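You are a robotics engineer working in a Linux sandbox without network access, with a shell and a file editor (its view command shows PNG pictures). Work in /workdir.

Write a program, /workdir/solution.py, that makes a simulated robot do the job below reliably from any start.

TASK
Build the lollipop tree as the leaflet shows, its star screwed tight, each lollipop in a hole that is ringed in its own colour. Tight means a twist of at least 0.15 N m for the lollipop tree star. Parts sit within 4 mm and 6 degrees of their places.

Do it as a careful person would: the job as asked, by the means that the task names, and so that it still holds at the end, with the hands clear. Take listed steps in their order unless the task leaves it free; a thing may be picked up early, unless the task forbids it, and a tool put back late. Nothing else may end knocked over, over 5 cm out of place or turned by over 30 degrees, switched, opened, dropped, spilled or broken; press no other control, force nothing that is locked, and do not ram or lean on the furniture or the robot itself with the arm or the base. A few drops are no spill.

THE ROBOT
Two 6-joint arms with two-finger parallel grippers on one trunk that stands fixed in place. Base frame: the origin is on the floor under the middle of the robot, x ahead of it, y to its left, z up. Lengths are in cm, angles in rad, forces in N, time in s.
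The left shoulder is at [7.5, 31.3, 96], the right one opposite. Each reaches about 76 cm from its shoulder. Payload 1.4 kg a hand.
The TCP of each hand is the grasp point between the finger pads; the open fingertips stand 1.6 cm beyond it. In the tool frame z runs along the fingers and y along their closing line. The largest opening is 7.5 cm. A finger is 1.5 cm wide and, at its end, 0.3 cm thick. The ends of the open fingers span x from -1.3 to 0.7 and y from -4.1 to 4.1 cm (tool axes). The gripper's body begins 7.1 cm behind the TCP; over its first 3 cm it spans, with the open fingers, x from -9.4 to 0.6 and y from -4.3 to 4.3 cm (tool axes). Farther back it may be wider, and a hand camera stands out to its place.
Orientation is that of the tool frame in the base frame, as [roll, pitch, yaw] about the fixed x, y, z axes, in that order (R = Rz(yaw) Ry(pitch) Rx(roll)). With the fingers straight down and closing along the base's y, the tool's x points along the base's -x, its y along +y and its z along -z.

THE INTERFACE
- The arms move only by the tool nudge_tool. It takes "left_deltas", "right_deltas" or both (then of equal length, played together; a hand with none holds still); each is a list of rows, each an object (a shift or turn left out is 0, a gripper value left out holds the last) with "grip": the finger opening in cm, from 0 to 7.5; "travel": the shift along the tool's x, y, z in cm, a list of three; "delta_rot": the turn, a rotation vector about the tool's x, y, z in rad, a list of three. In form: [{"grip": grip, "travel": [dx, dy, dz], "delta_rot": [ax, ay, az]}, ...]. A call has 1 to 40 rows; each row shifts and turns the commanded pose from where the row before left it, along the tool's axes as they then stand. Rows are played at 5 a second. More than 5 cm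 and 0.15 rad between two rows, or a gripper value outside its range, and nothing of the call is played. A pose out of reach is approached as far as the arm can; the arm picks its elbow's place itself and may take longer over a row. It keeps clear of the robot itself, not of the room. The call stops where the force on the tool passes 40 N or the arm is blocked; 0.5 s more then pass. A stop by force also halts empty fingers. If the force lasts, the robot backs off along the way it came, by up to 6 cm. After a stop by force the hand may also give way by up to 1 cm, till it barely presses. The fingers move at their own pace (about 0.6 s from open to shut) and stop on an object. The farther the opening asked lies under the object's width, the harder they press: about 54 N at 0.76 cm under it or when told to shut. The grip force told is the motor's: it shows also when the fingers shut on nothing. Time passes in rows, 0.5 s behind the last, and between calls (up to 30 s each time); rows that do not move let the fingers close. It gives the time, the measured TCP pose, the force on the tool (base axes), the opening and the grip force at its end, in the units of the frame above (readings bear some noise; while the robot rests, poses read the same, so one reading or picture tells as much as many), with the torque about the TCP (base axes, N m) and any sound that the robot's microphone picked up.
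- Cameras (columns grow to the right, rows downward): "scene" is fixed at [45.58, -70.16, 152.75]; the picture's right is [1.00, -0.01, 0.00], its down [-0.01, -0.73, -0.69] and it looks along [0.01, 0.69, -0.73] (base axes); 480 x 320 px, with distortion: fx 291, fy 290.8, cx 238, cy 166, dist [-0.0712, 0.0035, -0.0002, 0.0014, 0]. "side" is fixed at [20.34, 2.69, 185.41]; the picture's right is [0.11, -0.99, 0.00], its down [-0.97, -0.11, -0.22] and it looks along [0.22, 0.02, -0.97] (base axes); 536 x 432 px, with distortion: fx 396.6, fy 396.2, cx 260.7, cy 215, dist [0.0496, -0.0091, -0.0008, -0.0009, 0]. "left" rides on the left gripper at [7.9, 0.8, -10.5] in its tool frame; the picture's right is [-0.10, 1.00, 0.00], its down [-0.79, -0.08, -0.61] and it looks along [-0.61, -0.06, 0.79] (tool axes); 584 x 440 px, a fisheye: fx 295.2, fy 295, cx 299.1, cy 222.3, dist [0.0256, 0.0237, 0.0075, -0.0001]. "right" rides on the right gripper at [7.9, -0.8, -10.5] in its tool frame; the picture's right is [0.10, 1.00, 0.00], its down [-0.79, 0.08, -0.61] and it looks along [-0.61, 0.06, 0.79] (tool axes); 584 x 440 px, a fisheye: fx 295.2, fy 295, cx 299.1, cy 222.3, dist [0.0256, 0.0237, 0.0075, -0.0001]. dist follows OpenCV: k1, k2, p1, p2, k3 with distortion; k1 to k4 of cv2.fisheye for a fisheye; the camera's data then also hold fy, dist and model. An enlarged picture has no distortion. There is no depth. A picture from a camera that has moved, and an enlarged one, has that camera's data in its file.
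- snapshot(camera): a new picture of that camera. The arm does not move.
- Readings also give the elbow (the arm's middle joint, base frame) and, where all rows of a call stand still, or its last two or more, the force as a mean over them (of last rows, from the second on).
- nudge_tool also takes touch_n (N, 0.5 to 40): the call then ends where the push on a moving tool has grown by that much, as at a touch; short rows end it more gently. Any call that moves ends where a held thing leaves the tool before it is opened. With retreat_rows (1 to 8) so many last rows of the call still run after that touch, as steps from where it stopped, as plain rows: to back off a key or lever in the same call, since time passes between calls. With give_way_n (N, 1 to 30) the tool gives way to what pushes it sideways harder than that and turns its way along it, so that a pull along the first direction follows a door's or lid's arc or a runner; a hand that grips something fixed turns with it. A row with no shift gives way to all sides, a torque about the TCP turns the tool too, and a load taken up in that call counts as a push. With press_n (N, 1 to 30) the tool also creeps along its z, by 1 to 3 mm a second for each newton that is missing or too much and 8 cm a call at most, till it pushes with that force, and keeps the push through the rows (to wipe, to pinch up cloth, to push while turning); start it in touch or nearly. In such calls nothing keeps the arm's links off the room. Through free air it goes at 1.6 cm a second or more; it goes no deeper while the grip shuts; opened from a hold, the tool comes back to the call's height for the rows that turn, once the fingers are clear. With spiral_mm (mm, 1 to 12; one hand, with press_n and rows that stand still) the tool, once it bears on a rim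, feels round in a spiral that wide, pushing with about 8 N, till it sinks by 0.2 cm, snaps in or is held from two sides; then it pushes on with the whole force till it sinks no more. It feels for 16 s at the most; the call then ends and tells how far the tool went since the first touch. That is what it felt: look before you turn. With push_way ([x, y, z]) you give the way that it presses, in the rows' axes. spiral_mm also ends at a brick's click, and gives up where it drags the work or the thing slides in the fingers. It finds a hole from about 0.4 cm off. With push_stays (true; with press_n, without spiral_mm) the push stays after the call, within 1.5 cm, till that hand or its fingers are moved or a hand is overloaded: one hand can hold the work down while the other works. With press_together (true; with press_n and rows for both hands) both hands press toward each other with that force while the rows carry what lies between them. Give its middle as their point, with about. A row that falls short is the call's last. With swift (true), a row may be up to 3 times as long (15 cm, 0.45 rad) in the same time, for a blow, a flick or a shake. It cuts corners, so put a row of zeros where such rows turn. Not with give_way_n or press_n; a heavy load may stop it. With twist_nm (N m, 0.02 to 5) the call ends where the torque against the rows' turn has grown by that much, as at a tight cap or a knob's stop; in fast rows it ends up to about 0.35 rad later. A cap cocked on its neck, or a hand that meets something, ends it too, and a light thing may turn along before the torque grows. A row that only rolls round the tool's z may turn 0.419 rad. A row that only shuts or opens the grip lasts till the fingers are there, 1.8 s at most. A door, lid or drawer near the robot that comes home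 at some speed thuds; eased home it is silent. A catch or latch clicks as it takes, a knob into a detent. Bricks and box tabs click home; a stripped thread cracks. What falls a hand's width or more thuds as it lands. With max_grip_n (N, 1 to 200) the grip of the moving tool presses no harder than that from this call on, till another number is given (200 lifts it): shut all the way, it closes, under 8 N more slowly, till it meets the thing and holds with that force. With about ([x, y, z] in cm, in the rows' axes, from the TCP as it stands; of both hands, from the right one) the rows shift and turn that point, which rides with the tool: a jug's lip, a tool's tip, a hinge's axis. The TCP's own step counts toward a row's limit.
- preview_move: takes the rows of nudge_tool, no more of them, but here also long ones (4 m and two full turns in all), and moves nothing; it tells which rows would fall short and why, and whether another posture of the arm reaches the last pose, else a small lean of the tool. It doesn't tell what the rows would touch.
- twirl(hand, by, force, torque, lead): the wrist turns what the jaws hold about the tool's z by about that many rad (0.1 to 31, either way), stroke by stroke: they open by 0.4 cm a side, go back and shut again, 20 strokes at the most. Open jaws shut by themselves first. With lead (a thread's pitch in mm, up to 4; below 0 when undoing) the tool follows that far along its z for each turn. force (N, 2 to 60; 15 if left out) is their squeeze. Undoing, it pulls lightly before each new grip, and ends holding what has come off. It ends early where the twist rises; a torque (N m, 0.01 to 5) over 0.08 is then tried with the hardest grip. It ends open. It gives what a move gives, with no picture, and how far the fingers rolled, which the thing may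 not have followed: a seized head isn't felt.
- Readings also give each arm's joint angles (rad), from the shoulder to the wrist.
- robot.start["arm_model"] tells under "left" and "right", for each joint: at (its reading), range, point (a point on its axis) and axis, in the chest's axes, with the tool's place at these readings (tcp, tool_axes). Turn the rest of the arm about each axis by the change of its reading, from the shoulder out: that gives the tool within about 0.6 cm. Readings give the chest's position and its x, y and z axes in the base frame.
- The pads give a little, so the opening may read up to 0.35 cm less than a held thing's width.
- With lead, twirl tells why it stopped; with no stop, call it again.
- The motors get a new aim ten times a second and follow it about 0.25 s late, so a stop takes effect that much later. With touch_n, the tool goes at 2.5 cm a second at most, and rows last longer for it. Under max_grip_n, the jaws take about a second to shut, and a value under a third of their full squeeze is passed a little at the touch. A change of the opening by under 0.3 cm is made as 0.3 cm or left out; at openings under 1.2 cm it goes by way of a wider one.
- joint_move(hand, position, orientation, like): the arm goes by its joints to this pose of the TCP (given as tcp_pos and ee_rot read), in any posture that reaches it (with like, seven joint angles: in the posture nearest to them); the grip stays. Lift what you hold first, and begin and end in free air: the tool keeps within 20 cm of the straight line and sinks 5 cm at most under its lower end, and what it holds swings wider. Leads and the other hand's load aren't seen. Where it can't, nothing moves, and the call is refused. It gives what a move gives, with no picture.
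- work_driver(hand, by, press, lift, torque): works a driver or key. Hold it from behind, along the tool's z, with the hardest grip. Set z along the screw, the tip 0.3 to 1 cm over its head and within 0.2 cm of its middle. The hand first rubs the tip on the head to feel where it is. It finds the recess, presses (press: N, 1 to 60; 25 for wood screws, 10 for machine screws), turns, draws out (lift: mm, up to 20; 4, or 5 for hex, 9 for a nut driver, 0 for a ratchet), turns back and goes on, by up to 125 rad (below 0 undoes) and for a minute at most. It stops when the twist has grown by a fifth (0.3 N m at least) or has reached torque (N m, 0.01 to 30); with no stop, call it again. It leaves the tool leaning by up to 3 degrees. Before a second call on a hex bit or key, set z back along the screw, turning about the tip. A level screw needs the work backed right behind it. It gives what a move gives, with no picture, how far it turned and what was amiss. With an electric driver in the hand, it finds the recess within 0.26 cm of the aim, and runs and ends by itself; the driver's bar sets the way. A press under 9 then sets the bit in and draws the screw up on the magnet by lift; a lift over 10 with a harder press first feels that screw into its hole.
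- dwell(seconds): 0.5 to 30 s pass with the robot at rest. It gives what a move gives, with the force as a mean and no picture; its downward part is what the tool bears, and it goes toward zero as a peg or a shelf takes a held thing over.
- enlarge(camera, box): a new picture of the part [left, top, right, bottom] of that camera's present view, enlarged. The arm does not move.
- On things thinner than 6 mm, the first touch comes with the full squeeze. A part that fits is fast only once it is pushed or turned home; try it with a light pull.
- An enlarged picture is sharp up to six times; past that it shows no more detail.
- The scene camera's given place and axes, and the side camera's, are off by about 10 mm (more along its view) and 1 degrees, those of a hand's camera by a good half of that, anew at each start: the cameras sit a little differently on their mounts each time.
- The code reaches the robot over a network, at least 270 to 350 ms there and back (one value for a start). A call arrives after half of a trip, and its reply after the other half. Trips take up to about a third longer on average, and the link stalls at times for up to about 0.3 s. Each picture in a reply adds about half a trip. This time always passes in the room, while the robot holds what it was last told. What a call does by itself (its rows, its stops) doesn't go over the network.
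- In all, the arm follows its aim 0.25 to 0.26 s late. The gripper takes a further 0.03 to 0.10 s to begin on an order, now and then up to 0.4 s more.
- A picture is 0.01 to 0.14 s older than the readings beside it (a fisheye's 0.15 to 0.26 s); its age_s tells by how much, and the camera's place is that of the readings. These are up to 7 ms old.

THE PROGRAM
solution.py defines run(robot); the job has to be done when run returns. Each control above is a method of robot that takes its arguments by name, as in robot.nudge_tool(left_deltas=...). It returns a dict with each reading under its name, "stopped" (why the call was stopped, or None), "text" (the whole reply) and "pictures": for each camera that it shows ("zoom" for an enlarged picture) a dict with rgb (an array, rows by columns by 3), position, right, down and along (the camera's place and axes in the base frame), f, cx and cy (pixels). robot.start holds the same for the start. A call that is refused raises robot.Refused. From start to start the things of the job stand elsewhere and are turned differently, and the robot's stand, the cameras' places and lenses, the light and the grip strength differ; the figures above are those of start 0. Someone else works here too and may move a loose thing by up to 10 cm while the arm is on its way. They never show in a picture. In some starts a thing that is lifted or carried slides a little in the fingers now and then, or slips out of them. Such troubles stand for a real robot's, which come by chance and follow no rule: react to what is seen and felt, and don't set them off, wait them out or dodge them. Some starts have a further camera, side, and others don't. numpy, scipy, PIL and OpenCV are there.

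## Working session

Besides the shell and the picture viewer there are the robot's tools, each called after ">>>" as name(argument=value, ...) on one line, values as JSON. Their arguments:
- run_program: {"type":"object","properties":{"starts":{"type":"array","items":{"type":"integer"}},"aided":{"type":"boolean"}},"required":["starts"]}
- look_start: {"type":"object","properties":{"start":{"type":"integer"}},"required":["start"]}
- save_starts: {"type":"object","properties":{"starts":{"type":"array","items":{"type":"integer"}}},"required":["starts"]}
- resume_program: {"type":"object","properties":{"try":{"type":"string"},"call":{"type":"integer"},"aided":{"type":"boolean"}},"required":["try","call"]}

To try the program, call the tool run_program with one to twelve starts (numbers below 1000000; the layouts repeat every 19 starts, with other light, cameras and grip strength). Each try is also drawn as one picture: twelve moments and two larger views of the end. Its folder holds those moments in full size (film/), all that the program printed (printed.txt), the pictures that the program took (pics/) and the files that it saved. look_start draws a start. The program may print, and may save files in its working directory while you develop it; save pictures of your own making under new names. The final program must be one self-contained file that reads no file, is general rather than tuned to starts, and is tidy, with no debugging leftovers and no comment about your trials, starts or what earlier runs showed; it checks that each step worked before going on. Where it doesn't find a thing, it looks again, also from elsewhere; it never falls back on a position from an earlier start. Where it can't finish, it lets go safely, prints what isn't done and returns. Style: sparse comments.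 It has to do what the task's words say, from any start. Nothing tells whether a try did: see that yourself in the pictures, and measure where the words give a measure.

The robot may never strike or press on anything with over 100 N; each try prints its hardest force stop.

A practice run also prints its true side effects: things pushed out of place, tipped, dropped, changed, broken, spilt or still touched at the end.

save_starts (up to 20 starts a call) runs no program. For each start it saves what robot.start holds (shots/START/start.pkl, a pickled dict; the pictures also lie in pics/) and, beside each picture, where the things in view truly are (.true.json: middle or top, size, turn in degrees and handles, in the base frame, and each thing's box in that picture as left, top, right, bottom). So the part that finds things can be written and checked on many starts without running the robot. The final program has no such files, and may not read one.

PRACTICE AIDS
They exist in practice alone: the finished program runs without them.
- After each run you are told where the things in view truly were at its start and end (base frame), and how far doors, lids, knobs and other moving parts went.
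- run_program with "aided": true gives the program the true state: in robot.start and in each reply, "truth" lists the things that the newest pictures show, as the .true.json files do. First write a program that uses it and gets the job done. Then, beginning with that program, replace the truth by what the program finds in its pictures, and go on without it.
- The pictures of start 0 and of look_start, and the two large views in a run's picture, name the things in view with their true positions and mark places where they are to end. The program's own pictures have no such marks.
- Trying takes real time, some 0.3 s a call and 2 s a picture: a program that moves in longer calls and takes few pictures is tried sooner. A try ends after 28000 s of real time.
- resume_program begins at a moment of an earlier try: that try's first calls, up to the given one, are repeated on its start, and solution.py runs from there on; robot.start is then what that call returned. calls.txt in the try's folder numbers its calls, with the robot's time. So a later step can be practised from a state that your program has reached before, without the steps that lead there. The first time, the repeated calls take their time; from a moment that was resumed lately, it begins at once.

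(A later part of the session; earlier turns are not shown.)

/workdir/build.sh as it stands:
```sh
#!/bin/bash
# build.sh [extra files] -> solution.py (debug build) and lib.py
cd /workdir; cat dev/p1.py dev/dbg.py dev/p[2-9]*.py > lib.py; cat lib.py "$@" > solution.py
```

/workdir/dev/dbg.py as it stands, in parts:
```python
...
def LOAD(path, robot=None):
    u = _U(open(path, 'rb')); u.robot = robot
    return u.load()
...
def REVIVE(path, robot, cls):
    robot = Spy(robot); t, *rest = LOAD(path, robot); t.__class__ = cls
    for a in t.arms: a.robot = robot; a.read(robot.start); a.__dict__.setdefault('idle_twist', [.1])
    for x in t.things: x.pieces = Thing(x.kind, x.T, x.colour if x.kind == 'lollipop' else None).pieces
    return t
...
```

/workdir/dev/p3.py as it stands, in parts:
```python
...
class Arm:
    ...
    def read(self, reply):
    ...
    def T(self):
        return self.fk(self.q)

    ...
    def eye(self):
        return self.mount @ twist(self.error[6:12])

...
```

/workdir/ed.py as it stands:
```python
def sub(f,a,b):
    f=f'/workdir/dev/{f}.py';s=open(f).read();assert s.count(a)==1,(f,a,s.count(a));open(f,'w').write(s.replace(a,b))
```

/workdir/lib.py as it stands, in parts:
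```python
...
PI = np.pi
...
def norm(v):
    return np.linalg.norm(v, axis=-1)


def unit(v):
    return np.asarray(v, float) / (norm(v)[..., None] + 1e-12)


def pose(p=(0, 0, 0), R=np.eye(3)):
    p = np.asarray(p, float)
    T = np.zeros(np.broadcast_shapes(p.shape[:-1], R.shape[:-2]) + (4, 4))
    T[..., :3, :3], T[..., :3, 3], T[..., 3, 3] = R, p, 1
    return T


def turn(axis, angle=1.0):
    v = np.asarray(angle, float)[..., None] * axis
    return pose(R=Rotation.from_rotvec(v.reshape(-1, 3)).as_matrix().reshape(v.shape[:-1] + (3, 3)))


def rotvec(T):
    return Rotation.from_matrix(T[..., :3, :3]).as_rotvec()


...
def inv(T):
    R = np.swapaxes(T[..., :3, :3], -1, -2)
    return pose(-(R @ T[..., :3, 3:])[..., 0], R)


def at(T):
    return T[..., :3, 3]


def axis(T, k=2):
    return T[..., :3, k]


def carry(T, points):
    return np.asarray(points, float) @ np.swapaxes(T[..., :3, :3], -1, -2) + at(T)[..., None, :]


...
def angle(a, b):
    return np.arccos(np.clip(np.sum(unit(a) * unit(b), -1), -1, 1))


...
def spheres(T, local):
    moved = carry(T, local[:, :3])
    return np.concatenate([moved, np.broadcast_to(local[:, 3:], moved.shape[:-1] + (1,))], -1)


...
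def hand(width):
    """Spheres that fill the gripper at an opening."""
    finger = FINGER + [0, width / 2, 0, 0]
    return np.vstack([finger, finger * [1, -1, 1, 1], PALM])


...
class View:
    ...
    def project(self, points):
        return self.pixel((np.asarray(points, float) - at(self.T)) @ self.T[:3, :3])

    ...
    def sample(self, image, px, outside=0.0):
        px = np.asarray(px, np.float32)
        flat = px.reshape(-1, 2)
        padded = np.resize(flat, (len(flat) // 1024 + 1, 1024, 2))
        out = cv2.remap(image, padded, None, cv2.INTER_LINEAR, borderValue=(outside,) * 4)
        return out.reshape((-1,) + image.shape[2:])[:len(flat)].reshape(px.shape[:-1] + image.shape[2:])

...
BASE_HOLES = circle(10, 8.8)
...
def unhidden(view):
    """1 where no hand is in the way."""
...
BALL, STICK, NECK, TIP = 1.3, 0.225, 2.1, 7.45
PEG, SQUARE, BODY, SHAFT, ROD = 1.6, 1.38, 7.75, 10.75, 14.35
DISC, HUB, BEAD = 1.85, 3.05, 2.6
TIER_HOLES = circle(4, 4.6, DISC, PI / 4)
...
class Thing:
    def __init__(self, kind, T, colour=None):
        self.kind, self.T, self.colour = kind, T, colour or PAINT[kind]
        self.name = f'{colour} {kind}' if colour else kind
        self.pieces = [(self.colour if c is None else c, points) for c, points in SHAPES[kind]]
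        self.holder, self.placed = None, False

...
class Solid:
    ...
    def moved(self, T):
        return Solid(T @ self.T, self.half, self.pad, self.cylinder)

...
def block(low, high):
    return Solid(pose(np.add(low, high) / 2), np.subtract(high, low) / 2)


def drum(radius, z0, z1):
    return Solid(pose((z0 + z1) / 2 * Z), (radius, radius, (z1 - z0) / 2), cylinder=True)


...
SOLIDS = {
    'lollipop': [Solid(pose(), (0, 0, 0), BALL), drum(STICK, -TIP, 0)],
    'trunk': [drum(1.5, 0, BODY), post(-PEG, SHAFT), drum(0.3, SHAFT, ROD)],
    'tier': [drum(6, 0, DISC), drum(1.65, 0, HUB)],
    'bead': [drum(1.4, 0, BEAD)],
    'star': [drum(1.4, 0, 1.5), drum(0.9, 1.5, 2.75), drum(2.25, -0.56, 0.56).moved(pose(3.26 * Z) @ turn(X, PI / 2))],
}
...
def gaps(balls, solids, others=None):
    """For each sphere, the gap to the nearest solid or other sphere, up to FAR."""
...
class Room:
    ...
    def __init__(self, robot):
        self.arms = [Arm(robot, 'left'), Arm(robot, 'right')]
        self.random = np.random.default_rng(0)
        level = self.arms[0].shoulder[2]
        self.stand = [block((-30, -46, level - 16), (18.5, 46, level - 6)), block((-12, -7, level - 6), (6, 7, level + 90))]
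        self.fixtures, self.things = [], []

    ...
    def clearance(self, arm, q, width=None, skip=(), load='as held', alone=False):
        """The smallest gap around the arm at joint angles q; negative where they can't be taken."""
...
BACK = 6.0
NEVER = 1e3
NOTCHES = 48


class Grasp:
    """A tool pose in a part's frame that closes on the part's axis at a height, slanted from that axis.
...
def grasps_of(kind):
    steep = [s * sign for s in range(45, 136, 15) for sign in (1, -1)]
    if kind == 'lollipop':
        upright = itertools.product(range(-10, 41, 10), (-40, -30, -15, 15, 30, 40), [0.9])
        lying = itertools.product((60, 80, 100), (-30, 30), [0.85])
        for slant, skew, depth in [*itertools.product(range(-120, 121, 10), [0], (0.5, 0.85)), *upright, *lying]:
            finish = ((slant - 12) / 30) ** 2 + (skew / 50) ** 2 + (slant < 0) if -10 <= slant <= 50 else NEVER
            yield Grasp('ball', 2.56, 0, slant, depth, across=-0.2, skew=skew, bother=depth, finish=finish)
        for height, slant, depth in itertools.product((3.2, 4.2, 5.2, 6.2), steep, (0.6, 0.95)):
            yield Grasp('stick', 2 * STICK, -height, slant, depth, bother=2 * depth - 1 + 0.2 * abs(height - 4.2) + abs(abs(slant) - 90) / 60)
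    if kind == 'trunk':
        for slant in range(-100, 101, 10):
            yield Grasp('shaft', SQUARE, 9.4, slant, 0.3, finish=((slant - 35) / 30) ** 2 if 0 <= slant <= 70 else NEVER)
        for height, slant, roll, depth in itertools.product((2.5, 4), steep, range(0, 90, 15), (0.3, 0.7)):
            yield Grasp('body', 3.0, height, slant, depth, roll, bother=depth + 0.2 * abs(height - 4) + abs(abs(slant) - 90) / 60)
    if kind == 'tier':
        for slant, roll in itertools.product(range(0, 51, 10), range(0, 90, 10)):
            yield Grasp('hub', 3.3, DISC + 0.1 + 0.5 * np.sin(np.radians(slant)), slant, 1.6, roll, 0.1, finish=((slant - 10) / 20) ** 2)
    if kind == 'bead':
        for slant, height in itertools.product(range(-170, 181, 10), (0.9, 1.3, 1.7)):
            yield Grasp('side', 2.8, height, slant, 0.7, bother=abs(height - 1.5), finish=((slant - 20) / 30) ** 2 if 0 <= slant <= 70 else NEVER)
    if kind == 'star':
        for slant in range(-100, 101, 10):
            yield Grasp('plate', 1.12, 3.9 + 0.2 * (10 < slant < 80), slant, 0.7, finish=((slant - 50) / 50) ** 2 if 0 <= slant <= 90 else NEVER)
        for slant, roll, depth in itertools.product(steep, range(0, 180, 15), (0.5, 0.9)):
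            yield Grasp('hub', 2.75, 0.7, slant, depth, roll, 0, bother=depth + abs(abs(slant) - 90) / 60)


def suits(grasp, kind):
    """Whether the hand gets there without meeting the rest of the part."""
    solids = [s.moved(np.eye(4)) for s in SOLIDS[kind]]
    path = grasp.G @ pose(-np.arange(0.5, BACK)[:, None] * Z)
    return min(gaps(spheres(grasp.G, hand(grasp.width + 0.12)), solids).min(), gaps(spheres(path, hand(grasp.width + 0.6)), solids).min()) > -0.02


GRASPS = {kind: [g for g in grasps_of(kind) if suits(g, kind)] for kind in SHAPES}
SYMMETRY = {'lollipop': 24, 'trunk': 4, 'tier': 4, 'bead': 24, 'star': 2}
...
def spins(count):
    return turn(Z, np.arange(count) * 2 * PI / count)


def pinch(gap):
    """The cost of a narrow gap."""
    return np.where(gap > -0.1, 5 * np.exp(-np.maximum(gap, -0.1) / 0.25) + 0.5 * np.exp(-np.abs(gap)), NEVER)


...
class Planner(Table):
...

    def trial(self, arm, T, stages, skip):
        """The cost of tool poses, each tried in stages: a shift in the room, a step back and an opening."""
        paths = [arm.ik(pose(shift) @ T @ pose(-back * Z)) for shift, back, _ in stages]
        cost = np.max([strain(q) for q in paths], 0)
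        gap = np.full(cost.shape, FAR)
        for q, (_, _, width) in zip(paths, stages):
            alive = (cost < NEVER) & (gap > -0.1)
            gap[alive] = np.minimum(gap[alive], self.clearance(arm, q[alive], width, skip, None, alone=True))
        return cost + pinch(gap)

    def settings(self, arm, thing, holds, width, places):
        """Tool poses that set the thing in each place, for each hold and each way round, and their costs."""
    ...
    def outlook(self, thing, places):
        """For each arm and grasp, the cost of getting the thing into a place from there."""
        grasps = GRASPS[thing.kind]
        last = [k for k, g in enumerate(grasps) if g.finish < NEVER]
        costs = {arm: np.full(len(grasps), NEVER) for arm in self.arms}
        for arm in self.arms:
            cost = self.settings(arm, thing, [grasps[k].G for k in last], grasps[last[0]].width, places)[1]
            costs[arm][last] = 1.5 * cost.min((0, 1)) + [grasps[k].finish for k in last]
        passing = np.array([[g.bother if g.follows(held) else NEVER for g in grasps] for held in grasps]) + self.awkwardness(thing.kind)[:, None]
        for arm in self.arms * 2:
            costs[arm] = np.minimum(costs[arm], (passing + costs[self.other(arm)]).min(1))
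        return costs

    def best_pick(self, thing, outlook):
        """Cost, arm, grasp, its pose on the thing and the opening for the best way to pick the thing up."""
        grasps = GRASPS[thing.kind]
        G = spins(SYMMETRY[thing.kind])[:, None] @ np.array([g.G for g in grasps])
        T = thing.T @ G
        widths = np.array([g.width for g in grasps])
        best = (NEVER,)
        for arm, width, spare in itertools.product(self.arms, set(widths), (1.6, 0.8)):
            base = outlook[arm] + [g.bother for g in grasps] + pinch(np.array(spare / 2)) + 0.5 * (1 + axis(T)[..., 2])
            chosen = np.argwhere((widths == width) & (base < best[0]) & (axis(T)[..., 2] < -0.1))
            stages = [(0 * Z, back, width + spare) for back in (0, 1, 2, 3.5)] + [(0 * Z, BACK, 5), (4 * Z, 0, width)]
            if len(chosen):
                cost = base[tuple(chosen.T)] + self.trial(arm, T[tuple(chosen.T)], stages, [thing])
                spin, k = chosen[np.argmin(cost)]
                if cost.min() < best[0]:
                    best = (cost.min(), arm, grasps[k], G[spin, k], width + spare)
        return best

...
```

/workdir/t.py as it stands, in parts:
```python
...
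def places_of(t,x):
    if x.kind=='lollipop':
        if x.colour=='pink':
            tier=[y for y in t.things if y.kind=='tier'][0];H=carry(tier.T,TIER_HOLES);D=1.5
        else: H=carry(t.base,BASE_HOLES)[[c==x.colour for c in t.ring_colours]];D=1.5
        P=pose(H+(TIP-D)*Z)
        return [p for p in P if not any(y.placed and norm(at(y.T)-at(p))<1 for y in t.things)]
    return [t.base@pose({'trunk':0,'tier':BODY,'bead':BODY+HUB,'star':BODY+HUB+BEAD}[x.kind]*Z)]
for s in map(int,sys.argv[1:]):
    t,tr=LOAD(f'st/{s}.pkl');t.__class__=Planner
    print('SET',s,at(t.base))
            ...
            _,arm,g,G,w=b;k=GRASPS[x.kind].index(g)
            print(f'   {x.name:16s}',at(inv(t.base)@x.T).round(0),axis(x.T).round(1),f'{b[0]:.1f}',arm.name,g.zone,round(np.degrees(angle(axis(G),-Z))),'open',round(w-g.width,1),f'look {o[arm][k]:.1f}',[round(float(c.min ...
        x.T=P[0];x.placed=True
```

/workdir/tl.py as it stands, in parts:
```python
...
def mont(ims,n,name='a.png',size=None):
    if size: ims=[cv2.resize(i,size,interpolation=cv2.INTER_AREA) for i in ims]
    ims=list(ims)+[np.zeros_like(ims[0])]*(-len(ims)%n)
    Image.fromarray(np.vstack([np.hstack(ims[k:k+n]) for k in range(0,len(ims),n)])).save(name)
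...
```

```bash
cd /workdir; sed -n 1,75p dev/p2.py; cat > t1.py <<'E'
exec(open('tl.py').read())
import json
j=json.load(open('start0/pics/000_side.json'));print({k:v for k,v in j.items() if k!='rgb'})
im=cv2.imread('start0/pics/000_side.png');R=np.array([j['right'],j['down'],j['along']]);C=np.array(j['position'])
P=np.stack([*np.meshgrid(np.linspace(40,-10,400),np.linspace(60,-60,960),indexing='ij'),np.full((400,960),89.3)],-1)
px=cv2.projectPoints(((P-C)@R.T).reshape(-1,3),np.zeros(3),np.zeros(3),np.array([[j['f'],0,j['cx']],[0,j['f'],j['cy']],[0,0,1.]]),np.array(j['dist']))[0].reshape(400,960,2).astype(np.float32)
o=cv2.remap(im,px,None,cv2.INTER_CUBIC);o=(255*(o/255)**.6).astype(np.uint8)
for y in (-46,-40,40,46): cv2.line(o,(int((60-y)*8),150),(int((60-y)*8),200),(0,0,255),1)
cv2.line(o,(0,int((40-18.5)*8)),(200,int((40-18.5)*8)),(0,0,255),1);cv2.imwrite('a.png',o)
E
python t1.py
```

```text
# ---------------------------------------------------------------- the base's rings, and calibration on them

RING_INK = {'red': (0.84, 0.34, 0.32), 'orange': (0.98, 0.57, 0.33), 'green': (0.39, 0.69, 0.40),
            'blue': (0.34, 0.53, 0.85), 'purple': (0.53, 0.40, 0.70), 'pink': (0.95, 0.52, 0.66)}
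BASE_HOLES = circle(10, 8.8)


def blobs(mask, least):
    count, labels, stats, _ = cv2.connectedComponentsWithStats(mask.astype(np.uint8))
    for k in range(1, count):
        x, y, w, h, area = stats[k]
        if area >= least and x > 1 and y > 1 and x + w < mask.shape[1] - 1 and y + h < mask.shape[0] - 1:
            window = np.s_[y - 2:y + h + 2, x - 2:x + w + 2]
            yield window, labels[window] == k


def filled_hull(mask):
    return cv2.fillConvexPoly(np.zeros(mask.shape, np.uint8), cv2.convexHull(np.argwhere(mask)[:, ::-1]), 1)


def ring_marks(view, size):
    """Centre, colour name and surrounding white of coloured rings that are at most size pixels wide."""
    paper = cv2.morphologyEx(view.smooth, cv2.MORPH_CLOSE, np.ones((int(size) | 1,) * 2, np.uint8))
    ratio = view.smooth / cv2.blur(paper, (5, 5))
    ink = np.ptp(ratio, axis=-1)
    marks = []
    for window, blob in blobs(ink > 0.15, 12):
        strength = np.percentile(ink[window][blob], 85)
        colour = np.median(ratio[window][blob & (ink[window] > 0.8 * strength)], axis=0)
        white = np.median(paper[window][blob], axis=0)
        disc = filled_hull(blob)
        weight = np.maximum(np.clip(ink[window] / strength, 0, 1) * ndimage.binary_dilation(disc), ndimage.binary_erosion(disc, iterations=2))
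        hue = {name: angle(np.log(colour) - np.log(colour).mean(), np.log(c) - np.log(c).mean()) for name, c in RING_INK.items()}
        if strength > 0.2 and colour.max() > 0.5 and white.min() > 0.62 * white.max() and blob.sum() > 0.5 * disc.sum():
            marks.append((np.array(ndimage.center_of_mass(weight))[::-1] + [window[1].start, window[0].start], hue, white))
    return marks


def spot_base(view):
    """The base's pose as this view has it, with the pixels and colours of the rings it shows, or None."""
    marks = [m for m in ring_marks(view, 31) if view.ray(m[0])[2] < -0.25]
    if len(marks) < 7:
        return None
    px = np.array([m[0] for m in marks])
    floor = (view.on_level(px, view.T[2, 3] - 1) - at(view.T)) @ [1, 1j, 0]
    model = BASE_HOLES @ [1, 1j, 0]
    i, j = np.nonzero(~np.eye(len(px), dtype=bool))
    scale = (floor[j] - floor[i]) / (model[3] - model[0])
    gap = np.abs((floor[i, None] + scale[:, None] * (model - model[0]))[..., None] - floor) / (np.abs(scale)[:, None, None] + 1e-9)
    best = np.argmax(np.maximum(1.5 - gap.min(2), 0).sum(1) * (np.abs(scale) > 1 / 60) * (np.abs(scale) < 1 / 10))
    middle = (floor[i[best]] - scale[best] * model[0]) / np.abs(scale[best])
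    T = pose(at(view.T) + [middle.real, middle.imag, -1 / np.abs(scale[best])]) @ turn(Z, np.angle(scale[best]))
    match, seen = gap[best].argmin(1), gap[best].min(1) < 1.5
    for limit in (3, 1.2, 0.9):
        if seen.sum() < 7:
            return None
        miss = lambda x: (view.project(carry(T @ twist(x), BASE_HOLES[seen])) - px[match[seen]]).ravel()
        T = T @ twist(least_squares(miss, np.zeros(6), loss='soft_l1', f_scale=0.3).x)
        gap = norm(view.project(carry(T, BASE_HOLES))[:, None] - px)
        match, seen = gap.argmin(1), gap.min(1) < limit
    if seen.sum() < 7 or axis(T)[2] < 0.95:
        return None
    return T, {k: marks[match[k]] for k in np.flatnonzero(seen)}


def ring_sights(views):
    """The base's rough pose, the rings that each view shows of it, and the rings' colours."""
    spots = [(v, s) for v in views for s in [spot_base(v)] if s]
    yaws = np.array([np.arctan2(T[1, 0], T[0, 0]) for _, (T, _) in spots])
    yaw = np.angle(np.exp(10j * yaws).sum()) / 10
    sights, hues = [], [[] for _ in BASE_HOLES]
    for (view, (_, marks)), own in zip(spots, yaws):
        for k, (px, hue, _) in marks.items():
{'position': [20.34, 2.69, 185.41], 'right': [0.1101, -0.9939, 0.0], 'down': [-0.9685, -0.1073, -0.2246], 'along': [0.2233, 0.0247, -0.9744], 'f': 396.6, 'cx': 260.7, 'cy': 215.0, 'fy': 396.2, 'dist': [0.0496, -0.0091, -0.0008, -0.0009, 0], 'model': 'radial', 'age_s': 0.086}
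```

View /workdir/a.png

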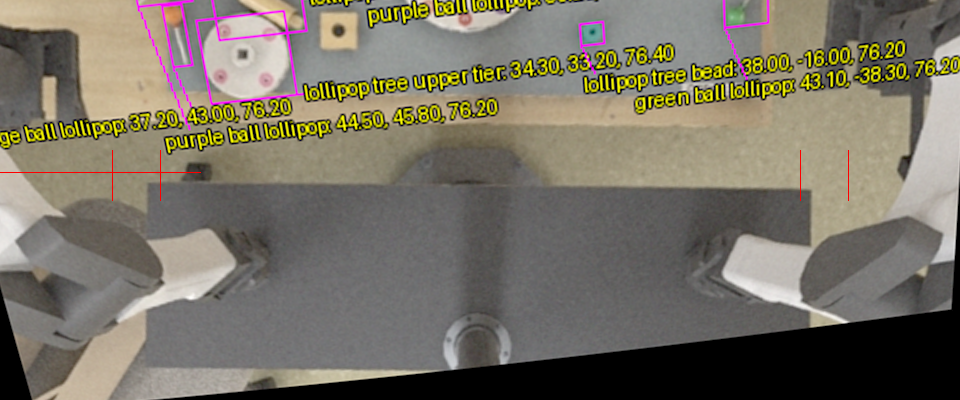

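```bash
cd /workdir; cat > t1.py <<'E'
exec(open('tl.py').read())
ims=[]
P=np.stack([*np.meshgrid(np.linspace(24,8,160),np.linspace(50,-50,1000),indexing='ij'),np.full((160,1000),89.3)],-1)
C=[]
for s in (6,8,10,1):
    t,tr=LOAD(f'st/{s}.pkl')
    for v in t.views:
        ok=v.sample(unhidden(v),v.project(P[60,::20]))*(angle(P[60,::20]-at(v.T),axis(v.T))<1.1)*(unit(P[60,::20]-at(v.T))[:,2]<-.35)
        C.append((ok.sum(),s,v))
for n,s,v in sorted(C,key=lambda c:-c[0])[:5]:
    o=(255*(v.sample(v.rgb,v.project(P))/255)**.6).astype(np.uint8);print(s,at(v.T))
    for x in (16,17,18): cv2.line(o,(0,(24-x)*10),(999,(24-x)*10),(255,0,0),1) if x!=17 else 0
    for y in (41.5,-41.5): cv2.line(o,(int((50-y)*10),0),(int((50-y)*10),160),(255,0,0),1)
    ims.append(o)
mont(ims,1)
E
python t1.py
```

```text
10 [ 29.75  -2.42 117.04]
10 [ 23.36  26.47 110.11]
6 [ 42.8  -33.7  108.84]
8 [ 18.61  40.67 108.34]
10 [ 19.63 -56.94 112.21]
```

View /workdir/a.png

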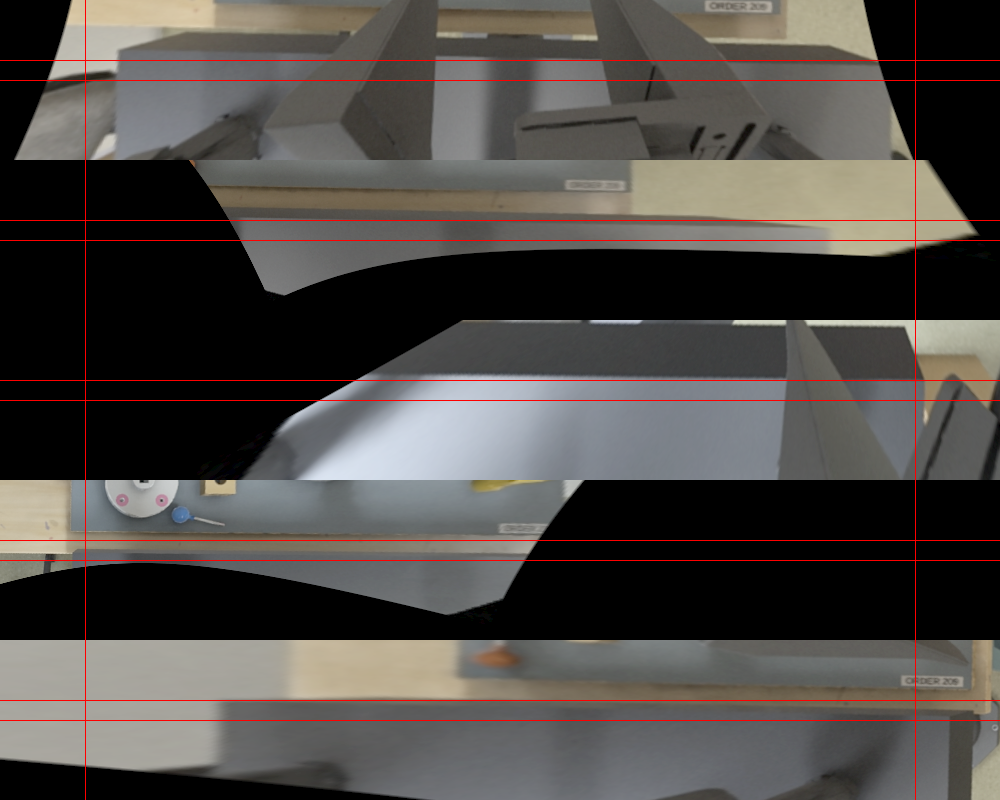

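```bash
cd /workdir; python - <<'E'
from ed import sub
sub('p4',"block((-30, -46, level - 16), (18.5, 46, level - 6))","block((-30, -44, level - 16), (17.7, 44, level - 6))")
sub('p4',"""    'star': [drum(1.4, 0, 1.5), drum(0.9, 1.5, 2.75), drum(2.25, -0.56, 0.56).moved(pose(3.26 * Z) @ turn(X, PI / 2))],""",
"""    'star': [drum(1.4, 0, 1.5), drum(0.9, 1.5, 2.75), drum(1.3, -0.56, 0.56).moved(pose(3.26 * Z) @ turn(X, PI / 2))]
            + [block((-0.2, -0.56, 0), (0.2, 0.56, 2.2)).moved(pose(3.26 * Z) @ turn(Y, k * 2 * PI / 5)) for k in range(5)],""")
sub('p6',"""        for height, slant, depth in itertools.product((3.2, 4.2, 5.2, 6.2), steep, (0.6, 0.95)):
            yield Grasp('stick', 2 * STICK, -height, slant, depth, bother=2 * depth - 1 + 0.2 * abs(height - 4.2) + abs(abs(slant) - 90) / 60)""",
"""        for height, slant, (depth, risk) in itertools.product((2.8, 3.4, 4.2, 5.2, 6.2), steep, ((0.6, 0.2), (0.95, 0.9), (1.2, 3))):
            yield Grasp('stick', 2 * STICK, -height, slant, depth, bother=risk + 0.2 * abs(height - 4.2) + abs(abs(slant) - 90) / 60)""")
sub('p6',"""    if kind == 'tier':
""","""        for slant, roll in itertools.product(steep, range(0, 90, 15)):
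            yield Grasp('rod', 0.6, 12.7, slant, 0.5, roll, bother=3, finish=2 + (slant / 50) ** 2 if 0 < slant < 80 else NEVER)
    if kind == 'tier':
""")
sub('p6',"""        for slant, roll, depth in itertools.product(steep, range(0, 180, 15), (0.5, 0.9)):
            yield Grasp('hub', 2.75, 0.7, slant, depth, roll, 0, bother=depth + abs(abs(slant) - 90) / 60)""",
"""        for slant, roll, depth in itertools.product(steep, range(0, 180, 15), (0.5, 0.9)):
            yield Grasp('hub', 2.65, 0.75, slant, depth, roll, 0, bother=depth + abs(abs(slant) - 90) / 60,
                        finish=1 + (slant / 90) ** 2 if 50 < slant < 100 else NEVER)""")
sub('p6',"""    solids = [s.moved(np.eye(4)) for s in SOLIDS[kind]]
    path = grasp.G @ pose(-np.arange(0.5, BACK)[:, None] * Z)
    return min(gaps(spheres(grasp.G, hand(grasp.width + 0.12)), solids).min(), gaps(spheres(path, hand(grasp.width + 0.6)), solids).min()) > -0.02""",
"""    shut, coming = spheres(grasp.G, hand(grasp.width + 0.16)), spheres(grasp.G @ pose(-np.arange(0.5, BACK)[:, None] * Z), hand(grasp.width + 0.6))
    return min(gaps(shut, SOLIDS[kind]).min(), gaps(coming, SOLIDS[kind]).min()) > -0.02""")
sub('p6',"""    def trial(self, arm, T, stages, skip):
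        \"\"\"The cost of tool poses, each tried in stages: a shift in the room, a step back and an opening.\"\"\"""",
"""    def trial(self, arm, T, stages, skip, give=0.0):
        \"\"\"The cost of tool poses, each tried in stages: a shift in the room, a step back and an opening.

        give is how far the hand may count on being pushed aside at the end of its way.\"\"\"""")
sub('p6',"""        for q, (_, _, width) in zip(paths, stages):
            alive = (cost < NEVER) & (gap > -0.1)
            gap[alive] = np.minimum(gap[alive], self.clearance(arm, q[alive], width, skip, None, alone=True))""",
"""        for q, (shift, back, width) in zip(paths, stages):
            alive = (cost < NEVER) & (gap > -0.1)
            more = give * max(1 - (back + norm(shift)) / 2, 0)
            gap[alive] = np.minimum(gap[alive], self.clearance(arm, q[alive], width, skip, None, alone=True) + more)""")
sub('p6',"""            cost = self.settings(arm, thing, [grasps[k].G for k in last], grasps[last[0]].width, places)[1]
            costs[arm][last] = 1.5 * cost.min((0, 1)) + [grasps[k].finish for k in last]
""","""            for width in {grasps[k].width for k in last}:
                alike = [k for k in last if grasps[k].width == width]
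                cost = self.settings(arm, thing, [grasps[k].G for k in alike], width, places)[1]
                costs[arm][alike] = 1.5 * cost.min((0, 1)) + [grasps[k].finish for k in alike]
""")
sub('p6',"""        return costs

    def best_pick""","""        return {arm: np.minimum(cost, min(c.min() for c in costs.values()) + REGRASP) for arm, cost in costs.items()}

    def best_pick""")
sub('p6',"NOTCHES = 48\n","REGRASP = 16\nNOTCHES = 48\n")
sub('p6',"""        for arm, width, spare in itertools.product(self.arms, set(widths), (1.6, 0.8)):
            base = outlook[arm] + [g.bother for g in grasps] + pinch(np.array(spare / 2)) + 0.5 * (1 + axis(T)[..., 2])
""","""        for (spare, give), arm, width in itertools.product(((1.6, 0), (0.8, 0), (0.8, 0.7)), self.arms, set(widths)):
            base = outlook[arm] + [g.bother for g in grasps] + pinch(np.array(spare / 2)) + 0.5 * (1 + axis(T)[..., 2]) + 22 * give
            for failed in thing.failures:
                base = base + 8 * np.exp(-(norm(T - failed).sum(-1) / 1.5) ** 2)
""")
sub('p6',"self.trial(arm, T[tuple(chosen.T)], stages, [thing])","self.trial(arm, T[tuple(chosen.T)], stages, [thing], give)")
sub('p2c',"self.holder, self.placed = None, False","self.holder, self.placed, self.failures = None, False, []")
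sub('dbg',"    for x in t.things: x.pieces =","    for x in t.things: x.failures = []; x.pieces =")
s=open('tl.py').read()
s+='''
def getst(s):
    t,tr=LOAD(f'st/{s}.pkl');t.__class__=globals().get('Job',Turner);level=t.arms[0].shoulder[2]
    t.stand[0]=block((-30, -44, level - 16), (17.7, 44, level - 6))
    for y in t.things: y.failures=[];y.pieces=Thing(y.kind,y.T,y.colour if y.kind=='lollipop' else None).pieces
    return t,tr
def desc(g):
    M=inv(g.G);a=axis(M);return f'{g.zone} sl{np.degrees(np.arctan2(-a[0],-a[2])):.0f} sk{np.degrees(np.arcsin(a[1])):.0f} h{carry(g.G,[g.point])[0,2]:.1f} d{g.point[2]}'
'''
open('tl.py','w').write(s)
s=open('t.py').read().replace("t,tr=LOAD(f'st/{s}.pkl');t.__class__=Planner","t,tr=getst(s)").replace("g.zone,round(np.degrees(angle(axis(G),-Z)))","desc(g)").replace("'star':BODY+HUB+BEAD","'star':ROD")
open('t.py','w').write(s)
E
./build.sh;  export OMP_NUM_THREADS=1 OPENBLAS_NUM_THREADS=1; (python t.py 0 1 2 3 4 5 6 7 8 > o1.txt & python t.py 9 10 13 14 15 16 17 18 > o2.txt; wait); head -1 o1.txt; cat o1.txt o2.txt | awk '/SET/ {s=$2; next} /NO PICK/ {print s,$0; next} {n=split($0,a,"]"); split(a[3],b," "); if (b[1]+0>14 || /star/) print s,$0}' | cut -c1-150
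```

```text
{'lollipop': 268, 'trunk': 412, 'tier': 54, 'bead': 108, 'star': 261}
 {'lollipop': 268, 'trunk': 412, 'tier': 54, 'bead': 108, 'star': 261}
0    star             [  9. -39.  -1.] [-0.  -1.  -0.2] 23.5 right hub sl-90 sk0 h0.8 d0.9 open 0.8 look 4.2 [0.5, 0.6] t 3.5 0.2
1    star             [-11. -28.  -2.] [0. 0. 1.] 1.0 left plate sl50 sk0 h4.1 d0.7 open 1.6 look 0.4 [0.4, 0.4] t 0.6 0.0
2    star             [ -9. -37.  -1.] [-0.4 -0.9 -0.2] 7.0 right hub sl-90 sk0 h0.8 d0.9 open 1.6 look 4.8 [1.1, 0.6] t 0.5 0.2
2    orange lollipop  [ 4. 19. -1.] [ 0.2 -1.  -0.1] 31.7 left stick sl-90 sk0 h-4.2 d1.2 open 0.8 look 5.5 [5.1, 0.9] t 0.2 0.8
3    star             [  1. -45.  -2.] [0.3 0.9 0.2] 8.2 right hub sl-120 sk0 h0.8 d0.9 open 1.6 look 3.9 [0.2, 0.8] t 0.5 0.2
3    red lollipop     [12. 17. -1.] [ 0.3 -0.9 -0. ] 16.4 left ball sl100 sk-30 h0.0 d0.85 open 0.8 look 10.6 [2.2, 5.6] t 0.3 0.5
4    star             [ -5. -39.  -0.] [ 0.9 -0.5 -0.2] 9.7 right hub sl120 sk0 h0.8 d0.5 open 1.6 look 4.8 [0.5, 0.6] t 0.7 0.2
4    red lollipop     [15. 24. -2.] [ 0.8  0.7 -0. ] 19.5 left ball sl110 sk0 h0.0 d0.85 open 0.8 look 11.5 [2.7, 5.6] t 0.3 0.5
5    star             [-11. -28.  -2.] [-0.  0.  1.] 0.7 left plate sl50 sk0 h4.1 d0.7 open 1.6 look 0.1 [0.1, 0.6] t 0.5 0.0
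6    star             [  3. -39.  -1.] [-0.8 -0.5 -0.2] 6.7 right hub sl-90 sk0 h0.8 d0.9 open 1.6 look 3.9 [0.1, 0.4] t 0.5 0.2
6    blue lollipop    [-15.  20.  -1.] [-0.9 -0.5 -0. ] 14.8 left stick sl-105 sk0 h-5.2 d0.95 open 1.6 look 12.4 [0.5, 4.5] t 0.6 0.6
6    blue lollipop    [ 5. 26. -1.] [-0.2 -1.   0.2] 17.2 left stick sl-90 sk0 h-2.8 d1.2 open 0.8 look 7.7 [0.6, 0.6] t 0.8 0.8
7    star             [-10. -28.  -2.] [-0.  0.  1.] 1.0 left plate sl50 sk0 h4.1 d0.7 open 1.6 look 0.4 [0.2, 0.7] t 0.5 0.0
7    red lollipop     [ 1. 34. -1.] [-0.6  0.8  0. ] 17.2 left stick sl-60 sk0 h-5.2 d1.2 open 0.8 look 5.4 [0.6, 0.5] t 0.6 0.6
7    blue lollipop    [11. 17. -1.] [-0.8 -0.6  0. ] 17.9 left stick sl-75 sk0 h-4.2 d0.6 open 1.6 look 16.5 [0.5, 4.7] t 0.4 0.4
7    pink lollipop    [-2. 22. -1.] [-0.2 -1.   0. ] 14.4 left stick sl-90 sk0 h-3.4 d1.2 open 0.8 look 6.0 [1.1, 0.6] t 0.4 0.5
8    star             [-11. -28.  -2.] [0. 0. 1.] 0.7 left plate sl50 sk0 h4.1 d0.7 open 1.6 look 0.1 [0.1, 0.2] t 0.4 0.0
8 {'lollipop': 268, 'trunk': 412, 'tier': 54, 'bead': 108, 'star': 261}
9    star             [-10. -28.  -2.] [-0.  0.  1.] 0.9 left plate sl50 sk0 h4.1 d0.7 open 1.6 look 0.3 [0.2, 0.4] t 3.5 0.0
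9    green lollipop   [ 14. -40.  -2.] [ 1.  -0.2  0. ] 29.1 right stick sl105 sk0 h-3.4 d1.2 open 0.8 look 6.3 [0.6, 0.6] t 0.5 0.5
10    star             [ -2. -43.  -1.] [-0.6  0.7 -0.2] 6.3 right hub sl-90 sk0 h0.8 d0.9 open 1.6 look 4.2 [0.4, 0.4] t 0.5 0.2
13    star             [-10. -28.  -2.] [-0.  0.  1.] 1.3 left plate sl50 sk0 h4.1 d0.7 open 1.6 look 0.6 [0.5, 0.4] t 0.5 0.0
13    green lollipop   [ 14. -41.  -2.] [ 0.9 -0.4 -0. ] 27.4 right stick sl120 sk0 h-3.4 d0.95 open 0.8 look 5.6 [0.6, 0.7] t 0.5 0.5
14    star             [ -7. -42.  -0.] [ 0.3  0.9 -0.2] 6.1 right hub sl-105 sk0 h0.8 d0.9 open 1.6 look 3.7 [0.2, 0.7] t 0.6 0.2
14    purple lollipop  [ 4. 26. -1.] [-0.2 -1.   0. ] 21.3 left stick sl-75 sk0 h-2.8 d0.95 open 0.8 look 16.7 [0.7, 4.9] t 0.4 0.8
15    star             [-11. -28.  -2.] [ 0. -0.  1.] 1.3 left plate sl50 sk0 h4.1 d0.7 open 1.6 look 0.6 [0.5, 0.4] t 0.8 0.1
15    purple lollipop  [  8. -30.   5.] [0. 0. 1.] 17.7 right ball sl20 sk0 h0.0 d0.5 open 1.6 look 16.7 [0.7, 4.9] t 0.4 0.5
15    pink lollipop    [ 4. 27. -1.] [ 0.3 -1.   0. ] 23.4 left ball sl40 sk-40 h0.0 d0.9 open 0.8 look 1.6 [0.3, 0.5] t 0.7 0.9
16    star             [  7. -43.  -3.] [-0.9 -0.3  0.4] 18.3 right plate sl-40 sk0 h3.9 d0.7 open 1.6 look 16.2 [0.2, 0.5] t 0.6 0.2
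17    star             [ -8. -42.  -1.] [ 1.   0.1 -0.2] 6.7 right hub sl120 sk0 h0.8 d0.5 open 1.6 look 4.7 [0.4, 0.4] t 0.6 0.2
18    star             [-11. -28.  -2.] [-0. -0.  1.] 1.0 left plate sl50 sk0 h4.1 d0.7 open 1.6 look 0.4 [0.4, 0.4] t 0.5 0.0
18    purple lollipop  [ 5. 33. -1.] [-0.2  1.   0. ] 20.9 left ball sl40 sk-30 h0.0 d0.9 open 0.8 look 1.7 [0.7, 4.9] t 0.3 0.6
```

```bash
cd /workdir; python - <<'E'
from ed import sub
sub('p6',"or others or grasps, 24)","or others or grasps, 60)")
sub('p6',"self.random.choice(spins(SYMMETRY[kind]), 24)","self.random.choice(spins(SYMMETRY[kind]), 60)")
sub('p6',"for g in others])))[2])","for g in others])))[1])")
sub('p6',"if g.finish < 1.5] or","if g.finish < 2] or")
E
./build.sh; cat > t1.py <<'E'
exec(open('tl.py').read())
for s in (2,4,1,6,8):
    t,tr=getst(s);print(s,at(t.base),t.ring_colours[:5],np.degrees(rotvec(t.base))[2].round())
    for x,z in zip(t.things,(0,BODY,BODY+HUB,13.4)): x.T=t.base@pose(z*Z)
    L=t.things[4:];P=t.base@pose(np.r_[BASE_HOLES,TIER_HOLES+BODY*Z]+(TIP-1.5)*Z);fix=t.things[:4]
    for x,p in zip(L,P): x.T=p
    gr=[g for g in GRASPS['lollipop'] if g.finish<NEVER];f=np.array([g.finish for g in gr])
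    def c(k): return min((1.5*t.settings(a,L[k],[g.G for g in gr],2.56,[P[k]])[1].min((0,1))+f).min() for a in t.arms)
    t.things=fix;print('  alone',np.array([c(k) for k in range(14)]))
    t.things=fix+L[:10];a=[c(k) for k in range(10)];t.things=fix+L;print('  last ',np.array(a+[c(k) for k in range(10,14)]))
E
python t1.py
```

```text
2 [53.9  -4.22 77.37] ['red', 'purple', 'blue', 'green', 'orange'] -2.0
  alone [6.2  0.92 0.62 0.57 0.53 0.55 0.57 0.54 0.56 0.87 0.66 0.47 0.3  0.53]
  last  [12.31  2.79  0.71  0.57  0.53  0.55  0.57  0.54  0.56  1.39  0.75  0.47  0.3   0.53]
4 [49.69  2.42 77.32] ['red', 'purple', 'blue', 'green', 'orange'] 1.0
  alone [2.52 0.69 0.48 0.55 0.56 0.55 0.52 0.59 0.51 0.68 0.52 0.29 0.32 0.53]
  last  [5.59 0.9  0.48 0.55 0.56 0.55 0.52 0.59 0.51 0.74 0.52 0.29 0.32 0.53]
1 [43.33  7.21 77.49] ['red', 'purple', 'blue', 'green', 'orange'] 0.0
  alone [0.91 0.49 0.42 0.55 0.57 0.52 0.57 0.57 0.48 0.65 0.27 0.22 0.22 0.43]
  last  [1.94 0.49 0.42 0.55 0.57 0.52 0.57 0.57 0.48 0.72 0.27 0.22 0.22 0.43]
6 [37.56  6.2  77.7 ] ['red', 'purple', 'blue', 'green', 'orange'] -1.0
  alone [0.64 0.5  0.47 0.55 0.53 0.71 0.61 0.59 0.47 0.53 0.3  0.21 0.19 0.29]
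  last  [0.66 0.5  0.47 0.55 0.53 0.71 0.61 0.59 0.47 0.53 0.3  0.21 0.19 0.29]
8 [38.22  1.54 77.33] ['red', 'purple', 'blue', 'green', 'orange'] -1.0
  alone [0.66 0.51 0.47 0.59 0.52 0.61 0.52 0.59 0.47 0.51 0.31 0.21 0.21 0.31]
  last  [0.68 0.51 0.47 0.59 0.52 0.61 0.52 0.59 0.47 0.51 0.31 0.21 0.21 0.31]
```

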